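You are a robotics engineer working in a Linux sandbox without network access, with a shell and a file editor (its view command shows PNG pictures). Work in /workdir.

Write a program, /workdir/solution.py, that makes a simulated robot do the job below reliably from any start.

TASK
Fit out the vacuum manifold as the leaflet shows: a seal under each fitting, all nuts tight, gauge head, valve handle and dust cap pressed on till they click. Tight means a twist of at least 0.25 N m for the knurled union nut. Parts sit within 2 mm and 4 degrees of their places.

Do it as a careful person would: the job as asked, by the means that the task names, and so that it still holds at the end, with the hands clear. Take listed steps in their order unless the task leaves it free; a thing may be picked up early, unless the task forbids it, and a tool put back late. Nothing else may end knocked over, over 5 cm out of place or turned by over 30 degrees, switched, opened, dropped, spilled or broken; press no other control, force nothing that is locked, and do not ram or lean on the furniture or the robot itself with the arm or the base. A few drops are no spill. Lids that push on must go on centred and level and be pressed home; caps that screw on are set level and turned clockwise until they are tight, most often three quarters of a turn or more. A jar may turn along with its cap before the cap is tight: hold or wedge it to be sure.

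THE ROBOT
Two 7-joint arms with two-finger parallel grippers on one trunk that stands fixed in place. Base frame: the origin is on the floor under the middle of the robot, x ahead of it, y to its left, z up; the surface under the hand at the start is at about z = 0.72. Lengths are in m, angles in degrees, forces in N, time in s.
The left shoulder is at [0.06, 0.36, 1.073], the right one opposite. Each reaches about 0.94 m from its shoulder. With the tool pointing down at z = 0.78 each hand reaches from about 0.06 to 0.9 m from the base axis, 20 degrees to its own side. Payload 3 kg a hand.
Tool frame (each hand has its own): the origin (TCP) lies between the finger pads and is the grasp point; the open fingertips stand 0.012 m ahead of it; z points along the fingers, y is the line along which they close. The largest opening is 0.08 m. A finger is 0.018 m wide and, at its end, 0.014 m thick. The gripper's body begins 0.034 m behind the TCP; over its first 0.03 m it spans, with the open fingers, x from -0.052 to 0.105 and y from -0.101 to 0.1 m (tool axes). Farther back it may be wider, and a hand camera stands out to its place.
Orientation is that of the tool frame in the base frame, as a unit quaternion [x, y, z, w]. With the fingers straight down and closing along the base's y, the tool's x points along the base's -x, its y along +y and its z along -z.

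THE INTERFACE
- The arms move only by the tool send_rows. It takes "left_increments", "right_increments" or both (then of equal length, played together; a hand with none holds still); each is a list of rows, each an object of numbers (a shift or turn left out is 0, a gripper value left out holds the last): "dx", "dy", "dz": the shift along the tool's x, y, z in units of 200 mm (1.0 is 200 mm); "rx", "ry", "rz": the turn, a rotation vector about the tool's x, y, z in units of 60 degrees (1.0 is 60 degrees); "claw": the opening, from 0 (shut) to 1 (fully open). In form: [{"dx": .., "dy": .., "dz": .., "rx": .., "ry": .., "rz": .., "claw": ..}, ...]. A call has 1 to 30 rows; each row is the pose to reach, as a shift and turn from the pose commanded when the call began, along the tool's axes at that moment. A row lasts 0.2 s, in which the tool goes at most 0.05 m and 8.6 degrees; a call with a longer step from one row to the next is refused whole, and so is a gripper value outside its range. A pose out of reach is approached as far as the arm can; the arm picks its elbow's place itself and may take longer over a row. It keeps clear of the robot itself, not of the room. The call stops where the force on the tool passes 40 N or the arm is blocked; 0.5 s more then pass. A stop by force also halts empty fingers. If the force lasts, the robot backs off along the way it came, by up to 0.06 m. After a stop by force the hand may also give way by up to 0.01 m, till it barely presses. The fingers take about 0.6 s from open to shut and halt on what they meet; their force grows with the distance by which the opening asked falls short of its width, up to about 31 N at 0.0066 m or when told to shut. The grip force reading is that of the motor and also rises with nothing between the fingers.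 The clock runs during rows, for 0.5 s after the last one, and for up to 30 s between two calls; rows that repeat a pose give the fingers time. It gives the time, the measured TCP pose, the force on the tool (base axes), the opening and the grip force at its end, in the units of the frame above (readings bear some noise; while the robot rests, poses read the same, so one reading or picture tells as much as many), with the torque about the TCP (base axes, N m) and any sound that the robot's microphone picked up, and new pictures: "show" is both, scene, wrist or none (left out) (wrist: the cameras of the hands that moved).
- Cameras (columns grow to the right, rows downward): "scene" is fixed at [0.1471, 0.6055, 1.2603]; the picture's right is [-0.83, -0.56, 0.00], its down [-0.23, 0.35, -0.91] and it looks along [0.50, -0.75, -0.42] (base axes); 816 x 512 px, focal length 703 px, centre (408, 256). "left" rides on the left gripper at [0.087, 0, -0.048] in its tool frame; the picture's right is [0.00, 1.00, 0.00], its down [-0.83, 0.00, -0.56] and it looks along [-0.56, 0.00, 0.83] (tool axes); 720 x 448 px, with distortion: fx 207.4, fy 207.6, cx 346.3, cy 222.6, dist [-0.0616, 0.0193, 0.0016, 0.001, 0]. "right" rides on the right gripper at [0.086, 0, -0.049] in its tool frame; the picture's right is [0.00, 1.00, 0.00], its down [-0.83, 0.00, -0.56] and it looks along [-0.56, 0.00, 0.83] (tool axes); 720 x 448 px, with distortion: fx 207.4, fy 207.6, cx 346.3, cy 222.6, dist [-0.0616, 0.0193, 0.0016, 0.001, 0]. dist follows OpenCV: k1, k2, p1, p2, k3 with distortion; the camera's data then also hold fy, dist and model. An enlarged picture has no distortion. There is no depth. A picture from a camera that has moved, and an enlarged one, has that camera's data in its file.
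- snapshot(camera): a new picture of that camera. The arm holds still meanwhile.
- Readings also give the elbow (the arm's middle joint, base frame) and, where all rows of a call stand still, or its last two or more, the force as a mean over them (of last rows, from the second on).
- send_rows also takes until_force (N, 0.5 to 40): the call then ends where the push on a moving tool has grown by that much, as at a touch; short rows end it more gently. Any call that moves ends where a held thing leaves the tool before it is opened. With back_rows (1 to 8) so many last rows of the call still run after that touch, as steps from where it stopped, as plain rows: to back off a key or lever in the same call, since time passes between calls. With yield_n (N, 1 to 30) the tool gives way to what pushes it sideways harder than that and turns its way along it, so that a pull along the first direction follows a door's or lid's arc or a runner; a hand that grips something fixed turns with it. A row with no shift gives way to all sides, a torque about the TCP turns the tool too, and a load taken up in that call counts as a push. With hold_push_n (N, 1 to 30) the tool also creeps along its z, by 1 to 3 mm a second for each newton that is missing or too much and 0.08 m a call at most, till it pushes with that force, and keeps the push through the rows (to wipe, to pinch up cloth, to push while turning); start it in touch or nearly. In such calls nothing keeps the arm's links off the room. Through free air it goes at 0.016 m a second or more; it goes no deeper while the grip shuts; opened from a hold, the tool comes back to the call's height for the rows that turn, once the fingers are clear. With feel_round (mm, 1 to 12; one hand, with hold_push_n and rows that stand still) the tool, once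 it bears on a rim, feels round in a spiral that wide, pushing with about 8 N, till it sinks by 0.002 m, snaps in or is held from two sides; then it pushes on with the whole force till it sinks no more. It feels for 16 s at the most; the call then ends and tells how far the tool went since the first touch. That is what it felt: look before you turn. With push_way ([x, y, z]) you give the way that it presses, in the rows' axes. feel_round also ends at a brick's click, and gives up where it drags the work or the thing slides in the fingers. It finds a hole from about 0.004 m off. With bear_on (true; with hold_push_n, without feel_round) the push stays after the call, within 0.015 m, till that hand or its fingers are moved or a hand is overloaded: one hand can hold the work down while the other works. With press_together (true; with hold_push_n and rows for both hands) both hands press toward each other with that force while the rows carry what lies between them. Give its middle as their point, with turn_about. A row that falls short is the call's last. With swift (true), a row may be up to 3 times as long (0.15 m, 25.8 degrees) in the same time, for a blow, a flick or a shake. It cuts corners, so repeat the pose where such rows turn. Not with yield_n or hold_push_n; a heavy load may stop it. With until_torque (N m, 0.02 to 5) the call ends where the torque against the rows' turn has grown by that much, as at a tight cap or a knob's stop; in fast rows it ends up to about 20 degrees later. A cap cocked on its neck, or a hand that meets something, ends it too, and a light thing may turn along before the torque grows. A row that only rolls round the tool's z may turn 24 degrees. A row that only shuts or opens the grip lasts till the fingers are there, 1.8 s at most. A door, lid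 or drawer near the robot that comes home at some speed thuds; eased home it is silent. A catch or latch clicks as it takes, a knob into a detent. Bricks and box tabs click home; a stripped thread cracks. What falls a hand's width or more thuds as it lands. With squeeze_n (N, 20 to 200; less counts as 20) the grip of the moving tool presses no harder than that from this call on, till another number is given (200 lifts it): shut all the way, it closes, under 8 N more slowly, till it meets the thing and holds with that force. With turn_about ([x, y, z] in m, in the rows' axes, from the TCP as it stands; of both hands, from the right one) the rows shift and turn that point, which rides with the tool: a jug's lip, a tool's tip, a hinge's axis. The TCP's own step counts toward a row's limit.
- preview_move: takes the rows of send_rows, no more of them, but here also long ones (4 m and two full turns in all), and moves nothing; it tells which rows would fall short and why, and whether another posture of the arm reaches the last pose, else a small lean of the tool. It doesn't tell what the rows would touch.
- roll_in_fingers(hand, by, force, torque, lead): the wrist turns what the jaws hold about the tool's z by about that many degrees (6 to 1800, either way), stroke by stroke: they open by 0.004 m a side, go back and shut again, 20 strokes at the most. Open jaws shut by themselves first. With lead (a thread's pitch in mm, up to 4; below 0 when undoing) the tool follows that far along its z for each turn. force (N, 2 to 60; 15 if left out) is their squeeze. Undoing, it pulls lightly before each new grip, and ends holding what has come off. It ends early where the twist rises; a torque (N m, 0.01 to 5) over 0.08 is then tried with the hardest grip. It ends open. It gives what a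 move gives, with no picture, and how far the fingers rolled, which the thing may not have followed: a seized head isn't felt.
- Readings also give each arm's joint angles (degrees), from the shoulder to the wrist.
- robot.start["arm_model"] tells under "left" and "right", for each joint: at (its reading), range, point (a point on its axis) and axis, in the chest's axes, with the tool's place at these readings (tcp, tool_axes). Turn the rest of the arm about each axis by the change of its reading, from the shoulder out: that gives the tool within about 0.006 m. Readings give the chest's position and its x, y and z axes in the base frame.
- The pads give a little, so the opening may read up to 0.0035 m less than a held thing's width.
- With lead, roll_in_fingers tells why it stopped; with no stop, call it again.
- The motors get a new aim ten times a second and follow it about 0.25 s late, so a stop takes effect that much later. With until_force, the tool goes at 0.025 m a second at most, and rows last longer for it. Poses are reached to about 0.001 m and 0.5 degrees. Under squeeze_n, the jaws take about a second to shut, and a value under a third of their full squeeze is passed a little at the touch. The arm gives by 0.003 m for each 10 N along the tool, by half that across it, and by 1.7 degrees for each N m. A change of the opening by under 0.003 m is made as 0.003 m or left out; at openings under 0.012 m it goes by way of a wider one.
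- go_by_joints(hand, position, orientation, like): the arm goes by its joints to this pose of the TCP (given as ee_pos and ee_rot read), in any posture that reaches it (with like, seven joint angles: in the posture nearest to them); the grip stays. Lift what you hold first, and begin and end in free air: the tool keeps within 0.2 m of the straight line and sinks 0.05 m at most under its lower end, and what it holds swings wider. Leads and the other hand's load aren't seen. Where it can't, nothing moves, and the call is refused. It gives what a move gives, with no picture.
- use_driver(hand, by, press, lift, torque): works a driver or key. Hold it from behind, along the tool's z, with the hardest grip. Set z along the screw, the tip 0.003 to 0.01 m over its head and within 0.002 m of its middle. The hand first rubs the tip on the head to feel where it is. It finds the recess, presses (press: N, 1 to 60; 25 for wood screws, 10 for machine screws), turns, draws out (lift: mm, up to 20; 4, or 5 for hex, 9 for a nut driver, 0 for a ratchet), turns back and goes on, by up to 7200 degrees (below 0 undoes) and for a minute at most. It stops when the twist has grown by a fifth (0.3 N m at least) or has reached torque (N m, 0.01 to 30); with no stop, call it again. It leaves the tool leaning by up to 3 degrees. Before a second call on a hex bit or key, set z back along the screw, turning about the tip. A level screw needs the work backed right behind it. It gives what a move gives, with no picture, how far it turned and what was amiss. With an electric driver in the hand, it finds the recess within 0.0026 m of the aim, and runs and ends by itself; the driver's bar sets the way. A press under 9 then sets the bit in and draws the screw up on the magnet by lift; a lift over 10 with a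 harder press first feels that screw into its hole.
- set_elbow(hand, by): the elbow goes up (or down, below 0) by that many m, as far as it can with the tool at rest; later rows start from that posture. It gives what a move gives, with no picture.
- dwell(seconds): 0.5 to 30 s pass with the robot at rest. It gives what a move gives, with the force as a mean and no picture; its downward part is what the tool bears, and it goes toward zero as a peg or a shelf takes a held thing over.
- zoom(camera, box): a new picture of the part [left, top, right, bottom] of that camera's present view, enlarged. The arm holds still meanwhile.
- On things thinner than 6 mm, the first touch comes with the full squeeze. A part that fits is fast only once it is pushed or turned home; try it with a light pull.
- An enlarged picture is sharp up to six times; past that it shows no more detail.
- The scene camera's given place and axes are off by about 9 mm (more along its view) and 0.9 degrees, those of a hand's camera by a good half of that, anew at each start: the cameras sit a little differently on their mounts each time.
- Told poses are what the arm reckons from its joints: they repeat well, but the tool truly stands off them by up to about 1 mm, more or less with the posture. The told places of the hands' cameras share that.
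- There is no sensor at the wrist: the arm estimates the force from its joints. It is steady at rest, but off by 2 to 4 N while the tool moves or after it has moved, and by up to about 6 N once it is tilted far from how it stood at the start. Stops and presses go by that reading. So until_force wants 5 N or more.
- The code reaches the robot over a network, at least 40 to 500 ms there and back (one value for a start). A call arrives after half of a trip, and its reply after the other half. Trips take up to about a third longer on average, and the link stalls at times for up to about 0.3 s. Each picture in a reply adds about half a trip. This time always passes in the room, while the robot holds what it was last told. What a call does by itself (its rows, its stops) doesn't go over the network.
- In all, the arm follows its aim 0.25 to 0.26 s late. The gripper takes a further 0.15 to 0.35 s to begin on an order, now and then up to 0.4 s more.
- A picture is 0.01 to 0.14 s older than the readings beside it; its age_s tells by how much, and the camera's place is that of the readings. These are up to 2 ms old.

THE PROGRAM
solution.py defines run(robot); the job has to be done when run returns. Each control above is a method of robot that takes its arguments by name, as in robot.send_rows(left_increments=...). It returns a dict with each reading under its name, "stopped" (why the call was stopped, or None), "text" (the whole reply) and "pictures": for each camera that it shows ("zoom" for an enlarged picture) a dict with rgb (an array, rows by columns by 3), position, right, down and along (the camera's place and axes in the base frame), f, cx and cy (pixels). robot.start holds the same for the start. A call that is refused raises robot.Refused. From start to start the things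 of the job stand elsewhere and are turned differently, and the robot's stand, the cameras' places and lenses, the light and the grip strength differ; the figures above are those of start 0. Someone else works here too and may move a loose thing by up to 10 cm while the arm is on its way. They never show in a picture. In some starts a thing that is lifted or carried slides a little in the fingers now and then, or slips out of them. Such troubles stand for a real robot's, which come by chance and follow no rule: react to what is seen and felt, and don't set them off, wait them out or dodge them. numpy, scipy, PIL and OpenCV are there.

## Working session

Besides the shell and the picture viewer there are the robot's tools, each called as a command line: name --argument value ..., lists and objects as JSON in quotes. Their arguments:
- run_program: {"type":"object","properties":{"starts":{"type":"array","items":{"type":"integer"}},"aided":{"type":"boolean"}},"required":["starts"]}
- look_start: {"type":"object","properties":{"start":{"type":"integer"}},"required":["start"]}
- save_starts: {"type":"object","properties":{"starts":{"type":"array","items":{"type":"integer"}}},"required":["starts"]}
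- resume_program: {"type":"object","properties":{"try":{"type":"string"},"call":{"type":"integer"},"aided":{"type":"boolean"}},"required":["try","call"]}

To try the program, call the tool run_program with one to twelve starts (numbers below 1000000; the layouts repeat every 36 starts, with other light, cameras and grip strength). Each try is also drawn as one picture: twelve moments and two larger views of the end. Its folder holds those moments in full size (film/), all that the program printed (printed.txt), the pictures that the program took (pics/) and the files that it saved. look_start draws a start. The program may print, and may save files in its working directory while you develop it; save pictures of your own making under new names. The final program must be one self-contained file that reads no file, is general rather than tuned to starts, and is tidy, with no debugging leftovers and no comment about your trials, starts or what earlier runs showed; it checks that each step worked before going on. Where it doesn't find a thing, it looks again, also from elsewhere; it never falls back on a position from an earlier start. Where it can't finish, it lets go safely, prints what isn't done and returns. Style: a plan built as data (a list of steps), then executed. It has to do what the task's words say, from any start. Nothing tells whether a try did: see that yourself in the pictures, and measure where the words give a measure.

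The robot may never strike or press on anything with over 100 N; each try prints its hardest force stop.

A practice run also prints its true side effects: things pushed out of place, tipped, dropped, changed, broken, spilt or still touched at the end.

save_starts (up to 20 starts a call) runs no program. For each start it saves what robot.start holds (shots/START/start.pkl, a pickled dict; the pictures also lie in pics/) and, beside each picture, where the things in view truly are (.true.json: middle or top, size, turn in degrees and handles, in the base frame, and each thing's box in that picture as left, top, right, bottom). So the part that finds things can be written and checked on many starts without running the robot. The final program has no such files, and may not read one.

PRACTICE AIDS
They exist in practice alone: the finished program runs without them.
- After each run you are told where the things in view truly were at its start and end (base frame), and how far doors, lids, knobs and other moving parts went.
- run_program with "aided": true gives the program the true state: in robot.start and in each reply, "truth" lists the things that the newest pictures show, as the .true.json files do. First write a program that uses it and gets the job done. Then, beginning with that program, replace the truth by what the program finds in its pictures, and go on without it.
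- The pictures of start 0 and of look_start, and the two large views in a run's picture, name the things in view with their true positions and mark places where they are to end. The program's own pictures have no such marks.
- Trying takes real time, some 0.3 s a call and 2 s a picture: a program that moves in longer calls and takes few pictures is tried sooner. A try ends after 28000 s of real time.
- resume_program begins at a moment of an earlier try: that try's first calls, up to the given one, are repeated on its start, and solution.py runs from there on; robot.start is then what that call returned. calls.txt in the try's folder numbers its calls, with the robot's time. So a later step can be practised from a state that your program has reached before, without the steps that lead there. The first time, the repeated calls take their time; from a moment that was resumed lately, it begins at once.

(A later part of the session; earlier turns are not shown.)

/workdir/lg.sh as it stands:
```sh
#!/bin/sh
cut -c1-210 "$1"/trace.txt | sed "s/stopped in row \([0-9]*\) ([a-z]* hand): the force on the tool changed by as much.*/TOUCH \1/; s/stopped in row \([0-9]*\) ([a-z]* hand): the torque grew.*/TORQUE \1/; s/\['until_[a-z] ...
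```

run_program --starts '[29,42,43,46,57,68,69,71,72,73,74,75]' --aided true

```text
start 29: the program ran to its end; ended at 1122 s after 668 calls; force stops 0; side effects: none; picture: runs/031_start29/film.png
truly, at the start (base frame, m): centring seal middle [0.534, 0.252, 0.726], turned 150.0 degrees; sensor tube middle [0.7, 0.162, 0.747], turned -70.0 degrees; centring seal middle [0.645, 0.055, 0.726], turned -50.0 degrees; brass vent valve middle [0.491, -0.508, 0.744], turned -68.0 degrees; centring seal middle [0.481, 0.02, 0.726], turned 111.0 degrees; copper hose barb middle [0.729, 0.084, 0.747], turned -64.0 degrees; centring seal middle [0.791, 0.162, 0.726], turned -67.0 degrees; blue blanking stub middle [0.703, -0.386, 0.737], turned -124.0 degrees; knurled union nut middle [0.446, -0.133, 0.731], turned -146.0 degrees; knurled union nut middle [0.537, -0.173, 0.731], turned -139.0 degrees; knurled union nut middle [0.802, -0.449, 0.731], turned -9.0 degrees; knurled union nut middle [0.557, -0.302, 0.731], turned -53.0 degrees; green gauge head middle [0.628, -0.458, 0.742], turned 67.0 degrees; black valve handle middle [0.489, 0.125, 0.727], turned -25.0 degrees; red dust cap middle [0.575, -0.112, 0.73], turned 82.0 degrees; black grooved roller middle [0.555, 0.302, 0.74], turned -90.0 degrees
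truly, at the end (base frame, m): centring seal middle [0.675, -0.033, 0.798], turned -96.0 degrees; sensor tube middle [0.674, -0.033, 0.827], turned 140.0 degrees; centring seal middle [0.675, -0.189, 0.798], turned -157.0 degrees; brass vent valve middle [0.675, -0.111, 0.824], turned -68.0 degrees; centring seal middle [0.676, -0.266, 0.798], turned 102.0 degrees; copper hose barb middle [0.675, -0.189, 0.827], turned -32.0 degrees; centring seal middle [0.675, -0.111, 0.798], turned -68.0 degrees; blue blanking stub middle [0.676, -0.266, 0.817], turned -104.0 degrees; knurled union nut middle [0.675, -0.033, 0.799], turned -31.0 degrees; knurled union nut middle [0.675, -0.111, 0.799], turned 51.0 degrees; knurled union nut middle [0.675, -0.267, 0.799], turned 172.0 degrees; knurled union nut middle [0.675, -0.189, 0.799], turned 102.0 degrees; green gauge head middle [0.674, -0.033, 0.862], turned 67.0 degrees; black valve handle middle [0.675, -0.111, 0.844], turned -65.0 degrees; red dust cap middle [0.675, -0.188, 0.849], turned 81.0 degrees; black grooved roller middle [0.555, 0.47, 0.74], turned -90.0 degrees
200 set seal PUMP: seal is not where it was.
1121 The manifold is fitted out.

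start 42: the program ran to its end; ended at 1001 s after 627 calls; force stops 0; side effects: none; picture: runs/031_start42/film.png
truly, at the start (base frame, m): centring seal middle [0.479, 0.155, 0.726], turned 89.0 degrees; sensor tube middle [0.583, 0.049, 0.747], turned 18.0 degrees; centring seal middle [0.609, -0.226, 0.726], turned -112.0 degrees; brass vent valve middle [0.535, -0.11, 0.744], turned 136.0 degrees; centring seal middle [0.543, -0.01, 0.726], turned -118.0 degrees; copper hose barb middle [0.731, -0.089, 0.747], turned -135.0 degrees; centring seal middle [0.678, 0.062, 0.726], turned 113.0 degrees; blue blanking stub middle [0.506, -0.532, 0.737], turned -173.0 degrees; knurled union nut middle [0.413, -0.135, 0.731], turned 10.0 degrees; knurled union nut middle [0.723, -0.349, 0.731], turned 90.0 degrees; knurled union nut middle [0.619, -0.381, 0.731], turned 146.0 degrees; knurled union nut middle [0.49, -0.291, 0.731], turned 174.0 degrees; green gauge head middle [0.546, -0.361, 0.742], turned -6.0 degrees; black valve handle middle [0.386, 0.124, 0.727], turned 150.0 degrees; red dust cap middle [0.593, -0.125, 0.73], turned -15.0 degrees; black grooved roller middle [0.555, 0.302, 0.74], turned -90.0 degrees
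truly, at the end (base frame, m): centring seal middle [0.675, -0.032, 0.798], turned 58.0 degrees; sensor tube middle [0.675, -0.032, 0.827], turned -121.0 degrees; centring seal middle [0.676, -0.267, 0.798], turned -110.0 degrees; brass vent valve middle [0.675, -0.111, 0.824], turned 133.0 degrees; centring seal middle [0.675, -0.189, 0.798], turned -169.0 degrees; copper hose barb middle [0.675, -0.19, 0.827], turned 78.0 degrees; centring seal middle [0.675, -0.111, 0.798], turned 62.0 degrees; blue blanking stub middle [0.676, -0.267, 0.817], turned -169.0 degrees; knurled union nut middle [0.675, -0.033, 0.799], turned 173.0 degrees; knurled union nut middle [0.675, -0.189, 0.799], turned -98.0 degrees; knurled union nut middle [0.675, -0.267, 0.799], turned -18.0 degrees; knurled union nut middle [0.675, -0.111, 0.799], turned -7.0 degrees; green gauge head middle [0.675, -0.032, 0.862], turned -6.0 degrees; black valve handle middle [0.675, -0.111, 0.844], turned 133.0 degrees; red dust cap middle [0.675, -0.189, 0.849], turned -25.0 degrees; black grooved roller middle [0.555, 0.47, 0.74], turned -90.0 degrees
899 set valve handle VENT: valve handle slipped out of right hand.
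919 set valve handle VENT: valve handle lies otherwise than it seemed.
1001 The manifold is fitted out.

start 43: the program ran to its end; ended at 1109 s after 737 calls; force stops 0; side effects: none; picture: runs/031_start43/film.png
truly, at the start (base frame, m): centring seal middle [0.837, 0.21, 0.726], turned 157.0 degrees; sensor tube middle [0.595, -0.047, 0.747], turned 167.0 degrees; centring seal middle [0.521, -0.259, 0.726], turned 23.0 degrees; brass vent valve middle [0.68, -0.372, 0.744], turned -108.0 degrees; centring seal middle [0.514, -0.113, 0.726], turned 30.0 degrees; copper hose barb middle [0.682, 0.162, 0.747], turned -73.0 degrees; centring seal middle [0.649, 0.067, 0.726], turned 41.0 degrees; blue blanking stub middle [0.789, -0.491, 0.737], turned 173.0 degrees; knurled union nut middle [0.637, -0.236, 0.731], turned -123.0 degrees; knurled union nut middle [0.502, -0.4, 0.731], turned -111.0 degrees; knurled union nut middle [0.781, -0.364, 0.731], turned -156.0 degrees; knurled union nut middle [0.589, -0.413, 0.731], turned 145.0 degrees; green gauge head middle [0.618, -0.522, 0.742], turned 30.0 degrees; black valve handle middle [0.558, 0.138, 0.727], turned 148.0 degrees; red dust cap middle [0.777, 0.116, 0.73], turned 84.0 degrees; black grooved roller middle [0.605, 0.302, 0.74], turned -90.0 degrees
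truly, at the end (base frame, m): centring seal middle [0.725, -0.111, 0.798], turned 82.0 degrees; sensor tube middle [0.725, -0.032, 0.827], turned -1.0 degrees; centring seal middle [0.725, -0.267, 0.798], turned 21.0 degrees; brass vent valve middle [0.726, -0.111, 0.824], turned -133.0 degrees; centring seal middle [0.725, -0.188, 0.798], turned -12.0 degrees; copper hose barb middle [0.726, -0.188, 0.827], turned 111.0 degrees; centring seal middle [0.725, -0.033, 0.798], turned -59.0 degrees; blue blanking stub middle [0.726, -0.266, 0.817], turned 172.0 degrees; knurled union nut middle [0.725, -0.033, 0.799], turned -27.0 degrees; knurled union nut middle [0.725, -0.189, 0.799], turned 7.0 degrees; knurled union nut middle [0.725, -0.111, 0.799], turned -20.0 degrees; knurled union nut middle [0.725, -0.267, 0.799], turned -8.0 degrees; green gauge head middle [0.725, -0.032, 0.862], turned 30.0 degrees; black valve handle middle [0.726, -0.111, 0.844], turned 177.0 degrees; red dust cap middle [0.726, -0.188, 0.848], turned 74.0 degrees; black grooved roller middle [0.605, 0.47, 0.74], turned -90.0 degrees
115 set seal GAUGE: seal slipped out of left hand.
345 set hose barb PUMP: hose barb slipped out of right hand.
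409 set hose barb PUMP: hose barb lies otherwise than it seemed.
440 set hose barb PUMP: hose barb lies otherwise than it seemed.
509 set union nut GAUGE: union nut slipped out of right hand.
1109 The manifold is fitted out.

start 46: the program ran to its end; ended at 1130 s after 713 calls; force stops 0; side effects: none; picture: runs/031_start46/film.png
truly, at the start (base frame, m): centring seal middle [0.715, 0.094, 0.726], turned -122.0 degrees; sensor tube middle [0.669, 0.153, 0.747], turned -174.0 degrees; centring seal middle [0.616, 0.089, 0.726], turned 105.0 degrees; brass vent valve middle [0.581, -0.215, 0.744], turned -96.0 degrees; centring seal middle [0.551, 0.074, 0.726], turned -4.0 degrees; copper hose barb middle [0.545, -0.031, 0.747], turned 6.0 degrees; centring seal middle [0.558, 0.176, 0.726], turned -177.0 degrees; blue blanking stub middle [0.78, -0.488, 0.737], turned 91.0 degrees; knurled union nut middle [0.408, -0.049, 0.731], turned -79.0 degrees; knurled union nut middle [0.431, -0.208, 0.731], turned 84.0 degrees; knurled union nut middle [0.601, -0.473, 0.731], turned 163.0 degrees; knurled union nut middle [0.533, -0.378, 0.731], turned -37.0 degrees; green gauge head middle [0.479, -0.082, 0.742], turned -6.0 degrees; black valve handle middle [0.735, 0.189, 0.727], turned 119.0 degrees; red dust cap middle [0.534, -0.093, 0.73], turned 99.0 degrees; black grooved roller middle [0.555, 0.302, 0.74], turned -90.0 degrees
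truly, at the end (base frame, m): centring seal middle [0.675, -0.111, 0.798], turned -62.0 degrees; sensor tube middle [0.675, -0.033, 0.827], turned 101.0 degrees; centring seal middle [0.675, -0.189, 0.798], turned 83.0 degrees; brass vent valve middle [0.675, -0.111, 0.824], turned -58.0 degrees; centring seal middle [0.675, -0.267, 0.798], turned -25.0 degrees; copper hose barb middle [0.675, -0.19, 0.827], turned -62.0 degrees; centring seal middle [0.675, -0.033, 0.798], turned 119.0 degrees; blue blanking stub middle [0.676, -0.267, 0.817], turned 112.0 degrees; knurled union nut middle [0.675, -0.033, 0.799], turned 85.0 degrees; knurled union nut middle [0.675, -0.111, 0.799], turned -23.0 degrees; knurled union nut middle [0.675, -0.267, 0.799], turned -127.0 degrees; knurled union nut middle [0.675, -0.189, 0.799], turned 77.0 degrees; green gauge head middle [0.675, -0.033, 0.862], turned -7.0 degrees; black valve handle middle [0.675, -0.111, 0.844], turned 90.0 degrees; red dust cap middle [0.675, -0.19, 0.848], turned 119.0 degrees; black grooved roller middle [0.555, 0.47, 0.74], turned -90.0 degrees
782 set union nut SPARE: union nut has shifted too far in fingers.
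814 set union nut SPARE: union nut has shifted too far in fingers.
1130 The manifold is fitted out.

start 57: the program ran to its end; ended at 2135 s after 1005 calls; force stops 0; side effects: vm nut1 on the floor; picture: runs/031_start57/film.png
truly, at the start (base frame, m): centring seal middle [0.693, 0.102, 0.726], turned 70.0 degrees; sensor tube middle [0.526, -0.158, 0.747], turned -16.0 degrees; centring seal middle [0.581, 0.073, 0.726], turned 140.0 degrees; brass vent valve middle [0.483, -0.262, 0.744], turned -175.0 degrees; centring seal middle [0.757, 0.056, 0.726], turned -153.0 degrees; copper hose barb middle [0.779, 0.121, 0.747], turned -155.0 degrees; centring seal middle [0.895, 0.117, 0.726], turned -63.0 degrees; blue blanking stub middle [0.524, -0.338, 0.737], turned -174.0 degrees; knurled union nut middle [0.417, -0.117, 0.731], turned 19.0 degrees; knurled union nut middle [0.759, -0.426, 0.731], turned 56.0 degrees; knurled union nut middle [0.55, -0.276, 0.731], turned -1.0 degrees; knurled union nut middle [0.428, -0.426, 0.731], turned 75.0 degrees; green gauge head middle [0.597, -0.2, 0.742], turned -44.0 degrees; black valve handle middle [0.539, 0.229, 0.727], turned 146.0 degrees; red dust cap middle [0.552, -0.029, 0.73], turned -94.0 degrees; black grooved roller middle [0.555, 0.302, 0.74], turned -90.0 degrees
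truly, at the end (base frame, m): centring seal middle [0.675, -0.033, 0.798], turned 10.0 degrees; sensor tube middle [0.676, -0.032, 0.827], turned 75.0 degrees; centring seal middle [0.676, -0.111, 0.798], turned 137.0 degrees; brass vent valve middle [0.676, -0.111, 0.824], turned 143.0 degrees; centring seal middle [0.675, -0.189, 0.798], turned 155.0 degrees; copper hose barb middle [0.676, -0.189, 0.827], turned -12.0 degrees; centring seal middle [0.675, -0.267, 0.798], turned -33.0 degrees; blue blanking stub middle [0.675, -0.267, 0.817], turned -173.0 degrees; knurled union nut middle [0.675, -0.033, 0.799], turned 144.0 degrees; knurled union nut middle [0.904, 0.152, 0.011], turned 4.0 degrees; knurled union nut middle [0.675, -0.111, 0.799], turned -174.0 degrees; knurled union nut middle [0.675, -0.189, 0.799], turned -136.0 degrees; green gauge head middle [0.597, -0.2, 0.742], turned -44.0 degrees; black valve handle middle [0.539, 0.229, 0.727], turned 146.0 degrees; red dust cap middle [0.552, -0.029, 0.73], turned -94.0 degrees; black grooved roller middle [0.555, 0.47, 0.74], turned -90.0 degrees
683 set union nut VENT: union nut slipped out of right hand.
933 set union nut SPARE: union nut slipped out of right hand.
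959 set union nut SPARE: union nut is not where it was.
1064 set union nut SPARE: no union nut is to be seen.
1184 set union nut SPARE: no union nut is to be seen.
1305 set union nut SPARE: no union nut is to be seen.
1395 set union nut SPARE: union nut is not where it was.
1547 set union nut SPARE: union nut is not where it was.
1658 set union nut SPARE: no union nut is to be seen.
1826 set union nut SPARE: union nut is not where it was.
1907 set union nut SPARE: no hand gets at union nut.
1987 set union nut SPARE: union nut is not where it was.
2100 set union nut SPARE: no union nut is to be seen.
2135 Not done: set union nut SPARE; tighten union nut SPARE; set gauge head GAUGE; press home gauge head GAUGE; set valve handle VENT; press home valve handle VENT; set dust cap PUMP; press home dust cap PUMP.

start 68: the program ran to its end; ended at 887 s after 620 calls; force stops 0; side effects: none; picture: runs/031_start68/film.png
truly, at the start (base frame, m): centring seal middle [0.529, -0.119, 0.726], turned -170.0 degrees; sensor tube middle [0.483, 0.167, 0.747], turned -93.0 degrees; centring seal middle [0.712, 0.236, 0.726], turned 19.0 degrees; brass vent valve middle [0.567, -0.179, 0.744], turned -147.0 degrees; centring seal middle [0.793, 0.063, 0.726], turned 180.0 degrees; copper hose barb middle [0.426, -0.101, 0.747], turned -69.0 degrees; centring seal middle [0.652, -0.154, 0.726], turned 111.0 degrees; blue blanking stub middle [0.835, -0.367, 0.737], turned 122.0 degrees; knurled union nut middle [0.598, -0.253, 0.731], turned 95.0 degrees; knurled union nut middle [0.765, -0.382, 0.731], turned -161.0 degrees; knurled union nut middle [0.577, -0.022, 0.731], turned -59.0 degrees; knurled union nut middle [0.469, -0.214, 0.731], turned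 14.0 degrees; green gauge head middle [0.688, -0.44, 0.742], turned 163.0 degrees; black valve handle middle [0.501, 0.018, 0.727], turned 114.0 degrees; red dust cap middle [0.637, 0.084, 0.73], turned -7.0 degrees; black grooved roller middle [0.605, 0.302, 0.74], turned -90.0 degrees
truly, at the end (base frame, m): centring seal middle [0.726, -0.189, 0.798], turned -83.0 degrees; sensor tube middle [0.726, -0.032, 0.827], turned -97.0 degrees; centring seal middle [0.725, -0.032, 0.798], turned 119.0 degrees; brass vent valve middle [0.725, -0.111, 0.824], turned -164.0 degrees; centring seal middle [0.725, -0.111, 0.798], turned 144.0 degrees; copper hose barb middle [0.726, -0.189, 0.827], turned 81.0 degrees; centring seal middle [0.725, -0.266, 0.798], turned 111.0 degrees; blue blanking stub middle [0.726, -0.266, 0.817], turned 123.0 degrees; knurled union nut middle [0.725, -0.189, 0.799], turned -112.0 degrees; knurled union nut middle [0.725, -0.267, 0.799], turned 51.0 degrees; knurled union nut middle [0.725, -0.033, 0.799], turned 70.0 degrees; knurled union nut middle [0.725, -0.111, 0.799], turned 161.0 degrees; green gauge head middle [0.726, -0.032, 0.862], turned 163.0 degrees; black valve handle middle [0.725, -0.111, 0.844], turned 153.0 degrees; red dust cap middle [0.726, -0.189, 0.849], turned -7.0 degrees; black grooved roller middle [0.605, 0.47, 0.74], turned -90.0 degrees
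286 set hose barb PUMP: hose barb slipped out of right hand.
887 The manifold is fitted out.

start 69: the program ran to its end; ended at 1090 s after 646 calls; force stops 1, the hardest at 40 N; side effects: none; picture: runs/031_start69/film.png
truly, at the start (base frame, m): centring seal middle [0.521, -0.219, 0.726], turned 2.0 degrees; sensor tube middle [0.631, -0.219, 0.747], turned -146.0 degrees; centring seal middle [0.809, -0.105, 0.726], turned 179.0 degrees; brass vent valve middle [0.481, -0.348, 0.744], turned 111.0 degrees; centring seal middle [0.627, -0.133, 0.726], turned -136.0 degrees; copper hose barb middle [0.429, 0.034, 0.747], turned -98.0 degrees; centring seal middle [0.777, 0.052, 0.726], turned -114.0 degrees; blue blanking stub middle [0.686, -0.628, 0.737], turned -8.0 degrees; knurled union nut middle [0.622, -0.486, 0.731], turned -32.0 degrees; knurled union nut middle [0.453, -0.207, 0.731], turned 66.0 degrees; knurled union nut middle [0.772, -0.53, 0.731], turned -58.0 degrees; knurled union nut middle [0.497, -0.45, 0.731], turned 45.0 degrees; green gauge head middle [0.559, -0.286, 0.742], turned 103.0 degrees; black valve handle middle [0.509, -0.116, 0.727], turned 148.0 degrees; red dust cap middle [0.772, 0.137, 0.73], turned 117.0 degrees; black grooved roller middle [0.605, 0.252, 0.74], turned -90.0 degrees
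truly, at the end (base frame, m): centring seal middle [0.726, -0.317, 0.798], turned 3.0 degrees; sensor tube middle [0.726, -0.083, 0.827], turned -44.0 degrees; centring seal middle [0.725, -0.161, 0.798], turned 164.0 degrees; brass vent valve middle [0.726, -0.161, 0.824], turned 84.0 degrees; centring seal middle [0.725, -0.239, 0.798], turned 162.0 degrees; copper hose barb middle [0.726, -0.239, 0.827], turned 134.0 degrees; centring seal middle [0.725, -0.083, 0.798], turned 144.0 degrees; blue blanking stub middle [0.726, -0.317, 0.817], turned -7.0 degrees; knurled union nut middle [0.725, -0.239, 0.799], turned 99.0 degrees; knurled union nut middle [0.725, -0.083, 0.799], turned -172.0 degrees; knurled union nut middle [0.725, -0.317, 0.799], turned 148.0 degrees; knurled union nut middle [0.725, -0.161, 0.799], turned -148.0 degrees; green gauge head middle [0.726, -0.083, 0.862], turned 103.0 degrees; black valve handle middle [0.726, -0.161, 0.844], turned -172.0 degrees; red dust cap middle [0.726, -0.239, 0.848], turned 139.0 degrees; black grooved roller middle [0.605, 0.42, 0.74], turned -90.0 degrees
218 set seal SPARE: seal is not where it was.
1090 The manifold is fitted out.

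start 71: the program ran to its end; ended at 1115 s after 672 calls; force stops 1, the hardest at 40 N; side effects: none; picture: runs/031_start71/film.png
truly, at the start (base frame, m): centring seal middle [0.536, 0.168, 0.726], turned 18.0 degrees; sensor tube middle [0.605, 0.076, 0.747], turned 48.0 degrees; centring seal middle [0.52, -0.112, 0.726], turned -115.0 degrees; brass vent valve middle [0.474, -0.185, 0.744], turned -42.0 degrees; centring seal middle [0.782, 0.149, 0.726], turned 12.0 degrees; copper hose barb middle [0.552, -0.003, 0.747], turned 92.0 degrees; centring seal middle [0.414, -0.007, 0.726], turned 55.0 degrees; blue blanking stub middle [0.537, -0.358, 0.737], turned -114.0 degrees; knurled union nut middle [0.575, -0.211, 0.731], turned -27.0 degrees; knurled union nut middle [0.37, -0.301, 0.731], turned 64.0 degrees; knurled union nut middle [0.482, -0.272, 0.731], turned 57.0 degrees; knurled union nut middle [0.524, -0.466, 0.731], turned 54.0 degrees; green gauge head middle [0.713, -0.483, 0.742], turned -138.0 degrees; black valve handle middle [0.74, -0.275, 0.727], turned 63.0 degrees; red dust cap middle [0.602, -0.08, 0.73], turned -59.0 degrees; black grooved roller middle [0.555, 0.252, 0.74], turned -90.0 degrees
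truly, at the end (base frame, m): centring seal middle [0.675, -0.083, 0.798], turned 25.0 degrees; sensor tube middle [0.676, -0.083, 0.827], turned 111.0 degrees; centring seal middle [0.675, -0.316, 0.798], turned -125.0 degrees; brass vent valve middle [0.676, -0.161, 0.824], turned -62.0 degrees; centring seal middle [0.675, -0.161, 0.798], turned -34.0 degrees; copper hose barb middle [0.676, -0.239, 0.827], turned 90.0 degrees; blue blanking stub middle [0.675, -0.317, 0.817], turned -114.0 degrees; knurled union nut middle [0.675, -0.083, 0.799], turned 84.0 degrees; knurled union nut middle [0.675, -0.239, 0.799], turned 12.0 degrees; knurled union nut middle [0.675, -0.161, 0.799], turned -154.0 degrees; knurled union nut middle [0.675, -0.317, 0.799], turned -110.0 degrees; green gauge head middle [0.676, -0.083, 0.862], turned -139.0 degrees; black valve handle middle [0.676, -0.161, 0.844], turned 103.0 degrees; red dust cap middle [0.676, -0.239, 0.848], turned -59.0 degrees; black grooved roller middle [0.555, 0.42, 0.74], turned -90.0 degrees; black grooved roller middle [0.555, 0.364, 0.74], turned -90.0 degrees
162 set seal VENT: seal slipped out of left hand.
232 set seal PUMP: seal has shifted too far in fingers.
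570 set union nut VENT: union nut slipped out of right hand.
1115 The manifold is fitted out.

start 72: the program ran to its end; ended at 1067 s after 699 calls; force stops 0; side effects: none; picture: runs/031_start72/film.png
truly, at the start (base frame, m): centring seal middle [0.75, 0.109, 0.726], turned -126.0 degrees; sensor tube middle [0.672, 0.011, 0.747], turned -148.0 degrees; centring seal middle [0.754, 0.241, 0.726], turned -31.0 degrees; brass vent valve middle [0.786, -0.4, 0.744], turned -115.0 degrees; centring seal middle [0.842, 0.157, 0.726], turned -38.0 degrees; copper hose barb middle [0.808, 0.066, 0.747], turned -21.0 degrees; centring seal middle [0.667, -0.057, 0.726], turned 20.0 degrees; blue blanking stub middle [0.657, -0.145, 0.737], turned -22.0 degrees; knurled union nut middle [0.631, 0.084, 0.731], turned 172.0 degrees; knurled union nut middle [0.607, -0.375, 0.731], turned 98.0 degrees; knurled union nut middle [0.891, -0.488, 0.731], turned -152.0 degrees; knurled union nut middle [0.656, -0.251, 0.731], turned 33.0 degrees; green gauge head middle [0.548, -0.238, 0.742], turned 153.0 degrees; black valve handle middle [0.596, -0.014, 0.727], turned -156.0 degrees; red dust cap middle [0.462, -0.085, 0.73], turned 134.0 degrees; black grooved roller middle [0.655, 0.302, 0.74], turned -90.0 degrees
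truly, at the end (base frame, m): centring seal middle [0.775, -0.189, 0.798], turned -152.0 degrees; sensor tube middle [0.776, -0.033, 0.827], turned -50.0 degrees; centring seal middle [0.775, -0.033, 0.798], turned 97.0 degrees; brass vent valve middle [0.776, -0.111, 0.824], turned -97.0 degrees; centring seal middle [0.775, -0.111, 0.798], turned -59.0 degrees; copper hose barb middle [0.776, -0.188, 0.827], turned -155.0 degrees; centring seal middle [0.775, -0.267, 0.798], turned -6.0 degrees; blue blanking stub middle [0.775, -0.267, 0.817], turned -17.0 degrees; knurled union nut middle [0.775, -0.033, 0.799], turned -69.0 degrees; knurled union nut middle [0.775, -0.189, 0.799], turned -138.0 degrees; knurled union nut middle [0.775, -0.267, 0.799], turned 44.0 degrees; knurled union nut middle [0.775, -0.111, 0.799], turned -142.0 degrees; green gauge head middle [0.776, -0.033, 0.862], turned 152.0 degrees; black valve handle middle [0.776, -0.111, 0.844], turned -117.0 degrees; red dust cap middle [0.776, -0.188, 0.849], turned 134.0 degrees; black grooved roller middle [0.655, 0.47, 0.74], turned -90.0 degrees
1067 The manifold is fitted out.

start 73: the program ran to its end; ended at 1024 s after 636 calls; force stops 1, the hardest at 40 N; side effects: none; picture: runs/031_start73/film.png
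truly, at the start (base frame, m): centring seal middle [0.573, 0.058, 0.726], turned -8.0 degrees; sensor tube middle [0.801, 0.232, 0.747], turned -178.0 degrees; centring seal middle [0.584, -0.037, 0.726], turned -81.0 degrees; brass vent valve middle [0.75, -0.09, 0.744], turned -177.0 degrees; centring seal middle [0.613, 0.12, 0.726], turned -118.0 degrees; copper hose barb middle [0.659, 0.179, 0.747], turned -111.0 degrees; centring seal middle [0.505, -0.174, 0.726], turned 77.0 degrees; blue blanking stub middle [0.746, -0.19, 0.737], turned -89.0 degrees; knurled union nut middle [0.717, -0.467, 0.731], turned -61.0 degrees; knurled union nut middle [0.535, -0.466, 0.731], turned -3.0 degrees; knurled union nut middle [0.557, -0.285, 0.731], turned -84.0 degrees; knurled union nut middle [0.589, -0.391, 0.731], turned -41.0 degrees; green gauge head middle [0.681, -0.342, 0.742], turned 82.0 degrees; black valve handle middle [0.833, 0.085, 0.727], turned -153.0 degrees; red dust cap middle [0.574, 0.179, 0.73], turned 27.0 degrees; black grooved roller middle [0.555, 0.302, 0.74], turned -90.0 degrees
truly, at the end (base frame, m): centring seal middle [0.675, -0.111, 0.798], turned -13.0 degrees; sensor tube middle [0.676, -0.032, 0.827], turned 42.0 degrees; centring seal middle [0.676, -0.189, 0.798], turned 1.0 degrees; brass vent valve middle [0.675, -0.112, 0.824], turned 175.0 degrees; centring seal middle [0.676, -0.033, 0.798], turned -45.0 degrees; copper hose barb middle [0.676, -0.189, 0.827], turned -12.0 degrees; centring seal middle [0.676, -0.267, 0.798], turned 75.0 degrees; blue blanking stub middle [0.675, -0.267, 0.817], turned -89.0 degrees; knurled union nut middle [0.675, -0.267, 0.799], turned 142.0 degrees; knurled union nut middle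 [0.675, -0.189, 0.799], turned 121.0 degrees; knurled union nut middle [0.675, -0.033, 0.799], turned 64.0 degrees; knurled union nut middle [0.675, -0.111, 0.799], turned 119.0 degrees; green gauge head middle [0.676, -0.032, 0.862], turned 132.0 degrees; black valve handle middle [0.675, -0.112, 0.844], turned -153.0 degrees; red dust cap middle [0.676, -0.189, 0.848], turned -12.0 degrees; black grooved roller middle [0.555, 0.47, 0.74], turned -90.0 degrees
1024 The manifold is fitted out.

start 74: the program ran to its end; ended at 1040 s after 648 calls; force stops 0; side effects: none; picture: runs/031_start74/film.png
truly, at the start (base frame, m): centring seal middle [0.566, 0.222, 0.726], turned -114.0 degrees; sensor tube middle [0.544, 0.07, 0.747], turned 101.0 degrees; centring seal middle [0.718, 0.221, 0.726], turned -19.0 degrees; brass vent valve middle [0.537, -0.34, 0.744], turned 117.0 degrees; centring seal middle [0.573, -0.101, 0.726], turned 4.0 degrees; copper hose barb middle [0.802, 0.095, 0.747], turned -47.0 degrees; centring seal middle [0.705, 0.159, 0.726], turned 105.0 degrees; blue blanking stub middle [0.608, -0.311, 0.737], turned 145.0 degrees; knurled union nut middle [0.6, -0.025, 0.731], turned -80.0 degrees; knurled union nut middle [0.493, -0.242, 0.731], turned -91.0 degrees; knurled union nut middle [0.442, -0.131, 0.731], turned 176.0 degrees; knurled union nut middle [0.47, -0.382, 0.731], turned -78.0 degrees; green gauge head middle [0.696, -0.453, 0.742], turned -14.0 degrees; black valve handle middle [0.506, -0.08, 0.727], turned -1.0 degrees; red dust cap middle [0.407, 0.098, 0.73], turned 48.0 degrees; black grooved roller middle [0.555, 0.302, 0.74], turned -90.0 degrees
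truly, at the end (base frame, m): centring seal middle [0.675, -0.033, 0.798], turned -151.0 degrees; sensor tube middle [0.675, -0.032, 0.827], turned -114.0 degrees; centring seal middle [0.676, -0.111, 0.798], turned 81.0 degrees; brass vent valve middle [0.676, -0.111, 0.824], turned 104.0 degrees; centring seal middle [0.676, -0.267, 0.798], turned 3.0 degrees; copper hose barb middle [0.675, -0.189, 0.827], turned -130.0 degrees; centring seal middle [0.675, -0.189, 0.798], turned -97.0 degrees; blue blanking stub middle [0.675, -0.267, 0.817], turned 154.0 degrees; knurled union nut middle [0.675, -0.033, 0.799], turned 33.0 degrees; knurled union nut middle [0.675, -0.189, 0.799], turned 16.0 degrees; knurled union nut middle [0.675, -0.111, 0.799], turned 69.0 degrees; knurled union nut middle [0.675, -0.267, 0.799], turned 123.0 degrees; green gauge head middle [0.675, -0.032, 0.862], turned -13.0 degrees; black valve handle middle [0.676, -0.111, 0.844], turned 39.0 degrees; red dust cap middle [0.675, -0.189, 0.848], turned 18.0 degrees; black grooved roller middle [0.555, 0.47, 0.74], turned -90.0 degrees
500 set union nut VENT: union nut is not where it was.
1039 The manifold is fitted out.

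start 75: the program ran to its end; ended at 987 s after 651 calls; force stops 0; side effects: none; picture: runs/031_start75/film.png
truly, at the start (base frame, m): centring seal middle [0.818, 0.073, 0.726], turned 160.0 degrees; sensor tube middle [0.616, -0.169, 0.747], turned 11.0 degrees; centring seal middle [0.602, -0.24, 0.726], turned 121.0 degrees; brass vent valve middle [0.644, -0.312, 0.744], turned -167.0 degrees; centring seal middle [0.539, 0.094, 0.726], turned -7.0 degrees; copper hose barb middle [0.623, 0.062, 0.747], turned -54.0 degrees; centring seal middle [0.56, -0.424, 0.726], turned 124.0 degrees; blue blanking stub middle [0.682, -0.229, 0.737], turned 54.0 degrees; knurled union nut middle [0.758, -0.521, 0.731], turned 70.0 degrees; knurled union nut middle [0.644, -0.404, 0.731], turned 79.0 degrees; knurled union nut middle [0.591, -0.51, 0.731], turned 17.0 degrees; knurled union nut middle [0.886, -0.572, 0.731], turned 127.0 degrees; green gauge head middle [0.657, -0.577, 0.742], turned 1.0 degrees; black valve handle middle [0.567, -0.014, 0.727], turned 62.0 degrees; red dust cap middle [0.707, 0.149, 0.73], turned 162.0 degrees; black grooved roller middle [0.655, 0.202, 0.74], turned -90.0 degrees
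truly, at the end (base frame, m): centring seal middle [0.775, -0.211, 0.798], turned 68.0 degrees; sensor tube middle [0.776, -0.133, 0.827], turned -127.0 degrees; centring seal middle [0.775, -0.289, 0.798], turned -5.0 degrees; brass vent valve middle [0.775, -0.211, 0.824], turned -175.0 degrees; centring seal middle [0.775, -0.133, 0.798], turned -52.0 degrees; copper hose barb middle [0.776, -0.289, 0.827], turned -164.0 degrees; centring seal middle [0.775, -0.366, 0.798], turned 123.0 degrees; blue blanking stub middle [0.776, -0.366, 0.817], turned 54.0 degrees; knurled union nut middle [0.775, -0.289, 0.799], turned -131.0 degrees; knurled union nut middle [0.775, -0.133, 0.799], turned -154.0 degrees; knurled union nut middle [0.775, -0.211, 0.799], turned -154.0 degrees; knurled union nut middle [0.775, -0.367, 0.799], turned -45.0 degrees; green gauge head middle [0.776, -0.133, 0.862], turned 0.0 degrees; black valve handle middle [0.775, -0.211, 0.844], turned 101.0 degrees; red dust cap middle [0.776, -0.289, 0.848], turned 82.0 degrees; black grooved roller middle [0.655, 0.37, 0.74], turned -90.0 degrees
987 The manifold is fitted out.
```

```bash
cd /workdir && ./lg.sh runs/031_start57 | grep -v 'preview:\|set_elbow\|joints\|wound' | awk '$1>900 && $1<1070' | cut -c1-220; grep -n '' runs/031_start57/calls.txt | awk -F'[ :]+' '{print}' | sed -n '560,580p' | cut -c1-200
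```

```text
 903.8 send r n1 z 819.6 yaw 192 e [0.5 -0.3 -0.4] f [0.3 -4. 2.3] tz 0.38 w 44.6 
 904.7 send r n1 z 819.6 yaw 189 e [0.6 -0.3 -0.4] f [0.5 -2.1 1.5] tz 0.46 w 44.6 
 905.5 send r n1 z 819.6 yaw 186 e [0.6 -0.5 -0.4] f [0.9 -1.4 1.4] tz 0.35 w 44.3 
 906.3 send r n1 z 819.6 yaw 183 e [0.1 -0.6 -0.4] f [0.8 -1.5 2.8] tz 0.11 w 44.0 
 907.1 send r n1 z 819.3 yaw 180 e [0.1 -0.6 -0.7] f [1.7 -2.9 1.8] tz 0.25 w 43.5 
 908.0 send r n1 z 819.2 yaw 177 e [-0.1 -0.6 -0.8] f [-1.2 -4.6 1.4] tz 0.50 w 43.5 
 908.8 send r n1 z 819.3 yaw 174 e [-0. -0.6 -0.7] f [1.4 -3.1 1.3] tz 0.75 w 43.8 
 910.2 send r n1 z 820.4 yaw 174 e [0.5 0.4 0.4] f [-1.3 1.6 1.1] tz 0.10 w 55.8 
 910.2 strain 0.65
 911.1 confirm #95 0.61 sh 0.76 [-0.1 0.2 0.2] tilt 0.4 err [0.9 0.3 0.6] tilt 0
 911.1 turned 953.044272515857
 911.1 STEP set the union nut on port SPARE call 555
 919.9 recheck #96 []
 919.9 carry union nut [758.2 -425.3 720. ] ax [0. 0. 1.] r y0 l0 c0.0 > r y40 l-0 c0.1 held [0. 0. 3.6] call 560
 923.3 inspect #97 ['0.45', '0.25', '0.62'] (([758.9, -425.9, 721.1]), 0) err [0. 0. 1.5] tilt 0
 928.3 send r n1 z 736.3 yaw 0 e [-0.3 -0. 0.2] f [-1.3 -1. 1.6] tz 0.07 w 45.4 
 932.8 send r n11 z 853.5 yaw 39 e [4.3 -5.3 -4.8] f [-1.2 -0.4 0.6] tz 0.07 w 0.0 stopped in row 9 (right hand): the held thing left the tool; the commanded pose is now the measured one 
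 932.8 Trying to set the union nut on port SPARE: the union nut slipped out of the right hand.
 934.1 send r n1 z 853.7 yaw 39 e [0. 0.3 0.2] f [-0.9 -0.2 0.9] tz 0.07 w 9.9 HEARD thud
 934.1 STEP set the union nut on port SPARE call 569
 936.7 recheck #98 []
 936.7 recognised ['plainly'] 
 945.4 recheck #99 []
 945.4 recognised ['plainly'] [('union nut', ([690.7, -157.9, 748.7]), ([1., 0., 0.]), '0.58', 'err [27.1 31.1 -50.3] tilt 0')]
 945.4 searched; missing pic 99
 955.9 recheck #100 ['0.13/0.5'] 
 955.9 carry union nut [690.7 -157.9 748.7] ax [1. 0. 0.] r y0 l-20 c1.2 > ASIDE r y0 l-20 c9.8 held [13.1 0. 5.6] call 576
 959.0 inspect #101 ['0.14', '0.17', '0.26'] None err [19.6 37.2 -49.8] tilt 0
 959.0 Trying to set the union nut on port SPARE: the union nut is not where it was.
 959.0 STEP set the union nut on port SPARE call 578
 961.7 recheck #102 []
 961.7 recognised ['plainly'] 
 970.5 recheck #103 []
 970.5 recognised ['plainly'] 
1007.9 recheck #112 []
1007.9 recognised ['plainly'] 
1064.0 recheck #121 []
1064.0 recognised ['plainly'] 
1064.0 recognised ['upright', 'plainly', 'among_strangers'] 
1064.0 recognised []
1064.0 searched; missing ['union nut'] pic 121
1064.0 Trying to set the union nut on port SPARE: no union nut is to be seen.
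1064.0 STEP set the union nut on port SPARE call 624
560:560 920.6 s preview_move
561:561 923.3 s send_rows
562:562 923.4 s zoom
563:563 925.7 s send_rows
564:564 926.5 s send_rows
565:565 928.3 s send_rows
566:566 929.1 s send_rows
567:567 930.4 s send_rows
568:568 932.8 s send_rows
569:569 934.1 s send_rows
570:570 936.7 s send_rows
571:571 936.9 s zoom
572:572 945.4 s send_rows
573:573 945.5 s zoom
574:574 955.9 s send_rows
575:575 956.0 s zoom
576:576 957.0 s preview_move
577:577 959.0 s send_rows
578:578 959.1 s zoom
579:579 961.7 s send_rows
580:580 961.9 s zoom
```

View /workdir/runs/031_start57/film.png

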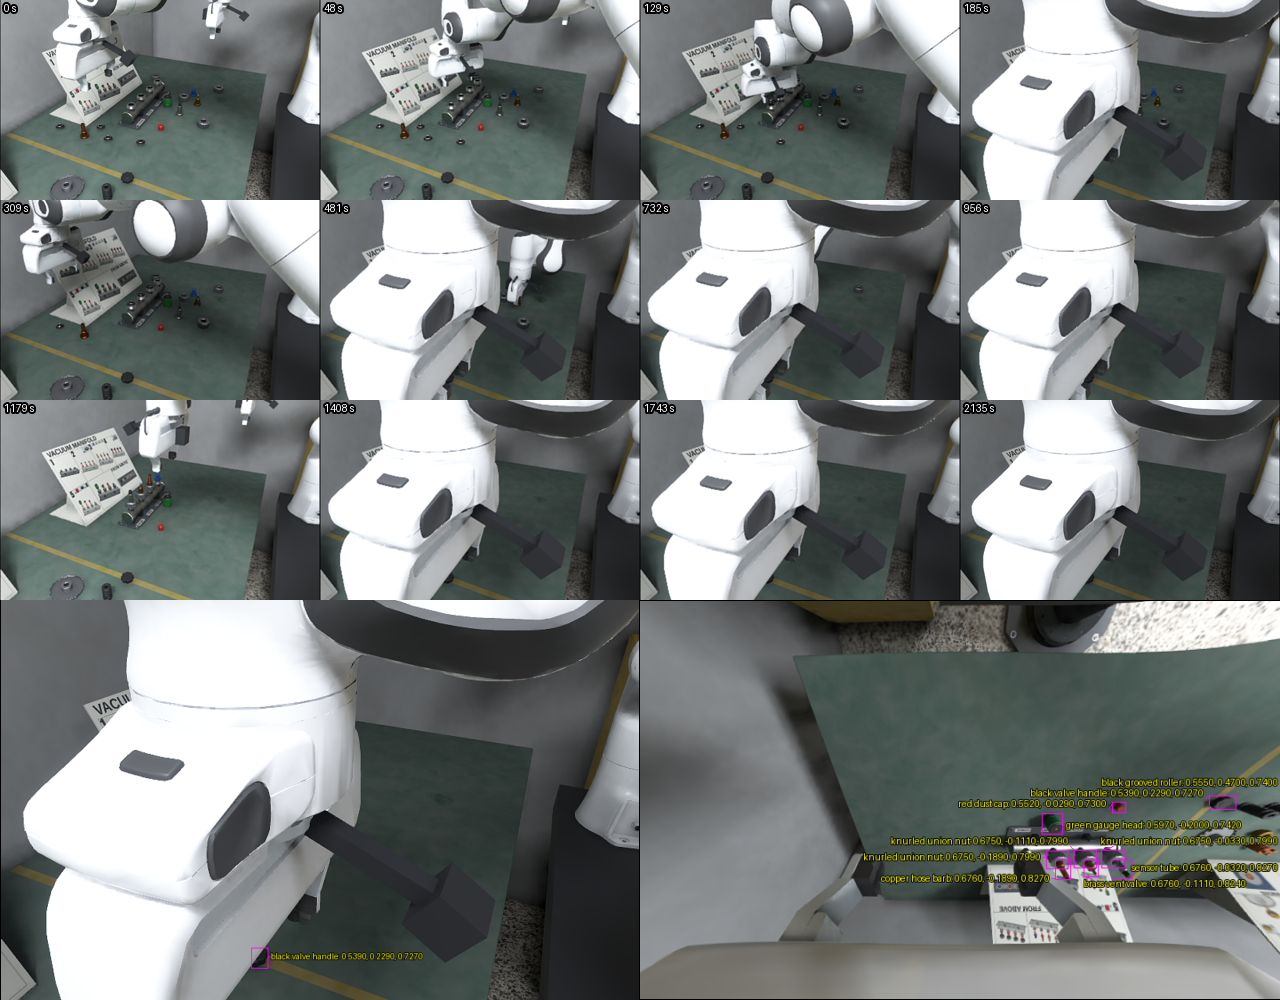

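```bash
cd /workdir && ./lg.sh runs/031_start46 | grep -v 'preview:\|set_elbow\|joints\|wound' | awk '$1>755 && $1<860' | cut -c1-200; for s in 69 71 73; do echo == $s; ./lg.sh runs/031_start$s | grep -B3 -A2 'force on\|passed\|40 N\|blocked' | cut -c1-200 | head -12; done
```

```text
 755.6 send r n1 z 819.8 yaw 174 e [0.1 -0.5 -0.2] f [-0.6 0.9 1.1] tz 0.02 w 55.4 
 755.6 strain 0.63
 756.5 confirm #83 0.67 sh 0.71 [-0.1 1.8 -0.6] tilt 0.6 err [0.4 0.4 -0.2] tilt 0
 756.5 turned 1008.0
 756.5 STEP set the union nut on port SPARE call 476
 765.5 recheck #84 []
 765.5 carry union nut [602. -474.1 720. ] ax [0. 0. 1.] r y0 l0 c0.0 > r y40 l-0 c0.1 held [0. 0. 3.6] call 481
 769.1 inspect #85 ['0.24', '0.18', '0.59'] (([600.7, -474.7, 721.6]), 0) err [-0.2 -1.7 2. ] tilt 0
 774.5 send r n1 z 737.2 yaw 0 e [0. -0.2 0.6] f [0.6 -0.1 2.2] tz 0.28 w 44.1 
 782.3 load #86 0.66 sh 0.88 moved [0.8 -1.8 0.4] turn -0.4 err [-0.4 -2.1 -0.1] tilt 0
 782.3 pile #87 0.34 sh 0.82 [0.4 0. 0. ] None
 782.3 Trying to set the union nut on port SPARE: the union nut has shifted too far in the fingers.
 791.3 send r n16 z 737.1 yaw -0 e [-0.4 -0.4 7. ] f [0.5 0.2 2.5] tz 0.37 w 44.1 TOUCH 15
 792.7 send r n1 z 737.1 yaw -0 e [0. 0. 0.] f [0.8 0.3 1.9] tz 0.35 w 55.4 
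 793.6 STEP set the union nut on port SPARE call 499
 797.2 recheck #88 []
 797.2 carry union nut [535. -220. 720.] ax [0. 0. 1.] r y0 l0 c0.0 > r y40 l-0 c0.1 held [0. 0. 3.6] call 503
 800.8 inspect #89 ['0.25', '0.17', '0.58'] (([535.6, -220.1, 721.5]), 0) err [-0.4 -2.1 1.9] tilt 0
 805.0 send r n1 z 736.6 yaw 0 e [-0.4 -0.7 0.1] f [0.1 0.1 1.7] tz 0.15 w 44.1 
 810.2 load #90 0.70 sh 0.89 moved [0.8 -1.3 1.5] turn 0.1 err [0.3 -1.3 0.4] tilt 0
 813.5 load #92 0.69 sh 0.88 moved [0.2 -0.4 -1. ] turn -0.1 err [0.8 -1.5 0.5] tilt 0
 813.5 pile #93 0.33 sh 0.82 [0.9 -0. 0. ] None
 813.5 Trying to set the union nut on port SPARE: the union nut has shifted too far in the fingers.
 822.6 send r n16 z 736.8 yaw -10 e [-0.2 0.8 7.2] f [0.6 0.1 1.5] tz 0.11 w 44.1 TOUCH 14
 824.1 send r n1 z 736.8 yaw -10 e [0. 0. 0.] f [0.6 0.1 1.8] tz 0.11 w 55.4 
 825.0 STEP set the union nut on port SPARE call 522
 828.8 recheck #94 []
 828.8 carry union nut [465. -270. 720.] ax [0. 0. 1.] r y-10 l0 c0.0 > r y60 l-0 c0.1 held [0. 0. 3.6] call 526
 832.7 inspect #95 ['0.25', '0.18', '0.59'] (([465.9, -268.7, 721.4]), 0) err [-0.1 -1.7 1.8] tilt 0
 838.1 send r n1 z 736.6 yaw -10 e [-0.2 0.2 0.2] f [1.2 0.3 2.2] tz 0.31 w 44.1 
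 846.3 load #96 0.69 sh 0.88 moved [1.2 -1.7 0.7] turn 0.1 err [0.1 -2.1 0.4] tilt 0
 853.3 load #98 0.65 sh 0.86 moved [-1.2 1.5 -0.9] turn -0.3 err [-0.6 -0.9 1.3] tilt 1
 853.3 pile #99 0.33 sh 0.84 [0.3 -0.2 0. ] seat z 808.3
== 69
 944.5 send r n1 z 875.1 yaw -0 e [-0.5 1.1 0. ] f [1.4 2.5 0.1] tz 0.10 w 47.8 
 945.6 confirm #89 0.74 sh 1.00 [0.7 0.4 0.5] tilt 0.1 err [0. 0.3 0.2] tilt 0
 945.6 STEP press home the gauge head on port GAUGE call 568
 954.3 send r n28 z 895.9 yaw -0 e [0.6 -0.4 26.8] f [1. 3. 0.9] tz 0.14 w 9.9 stopped in row 14 (right hand): the force on the tool passed its limit at 40 N (the readings are from aft HE
 956.0 send r n1 z 924.7 yaw 0 e [1.2 -0.1 -0.4] f [-1.2 2. 0. ] tz -0.10 w 49.9 
 956.0 STEP set the valve handle on port VENT call 573
== 71
 955.7 send r n1 z 813.3 yaw 42 e [2. 0.2 -0.7] f [-2.3 -1.9 -0.9] tz 0.10 w 55.3 
 961.5 send r n1 z 814.0 yaw 150 e [-0.6 -0. 0. ] f [-1.9 -0.3 -0.3] tz 0.38 w 44.8 
 963.5 send r n7 z 813.6 yaw 84 e [1. -0.7 -0.4] f [-0.4 -2.3 -2. ] tz 0.06 w 44.4 TORQUE 6
 964.7 send r n1 z 814.9 yaw 84 e [0. -0.1 1.3] f [-2.8 0.3 -0.4] tz 0.24 w 49.7 stopped in row 1 (right hand): the force on the tool passed its limit at 40 N (the readings are from afte 
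 966.0 send r n1 z 814.4 yaw 84 e [-0.2 -0.2 -0.5] f [-3. -0.6 -0.1] tz 0.27 w 54.9 
 971.7 send r n1 z 813.2 yaw 150 e [-1. 0.4 -0.8] f [-2.3 -0.4 -1.4] tz -0.12 w 44.4 
== 73
 844.3 send r n7 z 814.0 yaw 42 e [-2.6 -1.2 0. ] f [-6.8 -7. 2.3] tz 0.13 w 44.5 
 846.0 send r n1 z 814.1 yaw 42 e [-2.6 -1. 0.1] f [1.5 -2.2 0.8] tz 0.24 w 55.4 
 851.5 send r n1 z 814.5 yaw 150 e [0.1 -0.8 0.5] f [-2.6 -5.9 2.5] tz 0.22 w 44.5 
 853.6 send r n7 z 813.5 yaw 71 e [-0.6 1.3 -0.5] f [2.6 -4.1 1. ] tz 0.01 w 44.5 stopped in row 7 (right hand): the force on the tool passed its limit at 40 N (the readings are from aft
 854.8 send r n1 z 813.6 yaw 71 e [0. 0.1 0.1] f [1.7 -2.9 0.9] tz 0.18 w 55.4 
 859.8 send r n1 z 814.0 yaw 150 e [-0.3 -0.4 0. ] f [-1.6 -2.3 1. ] tz 0.24 w 44.5 
```

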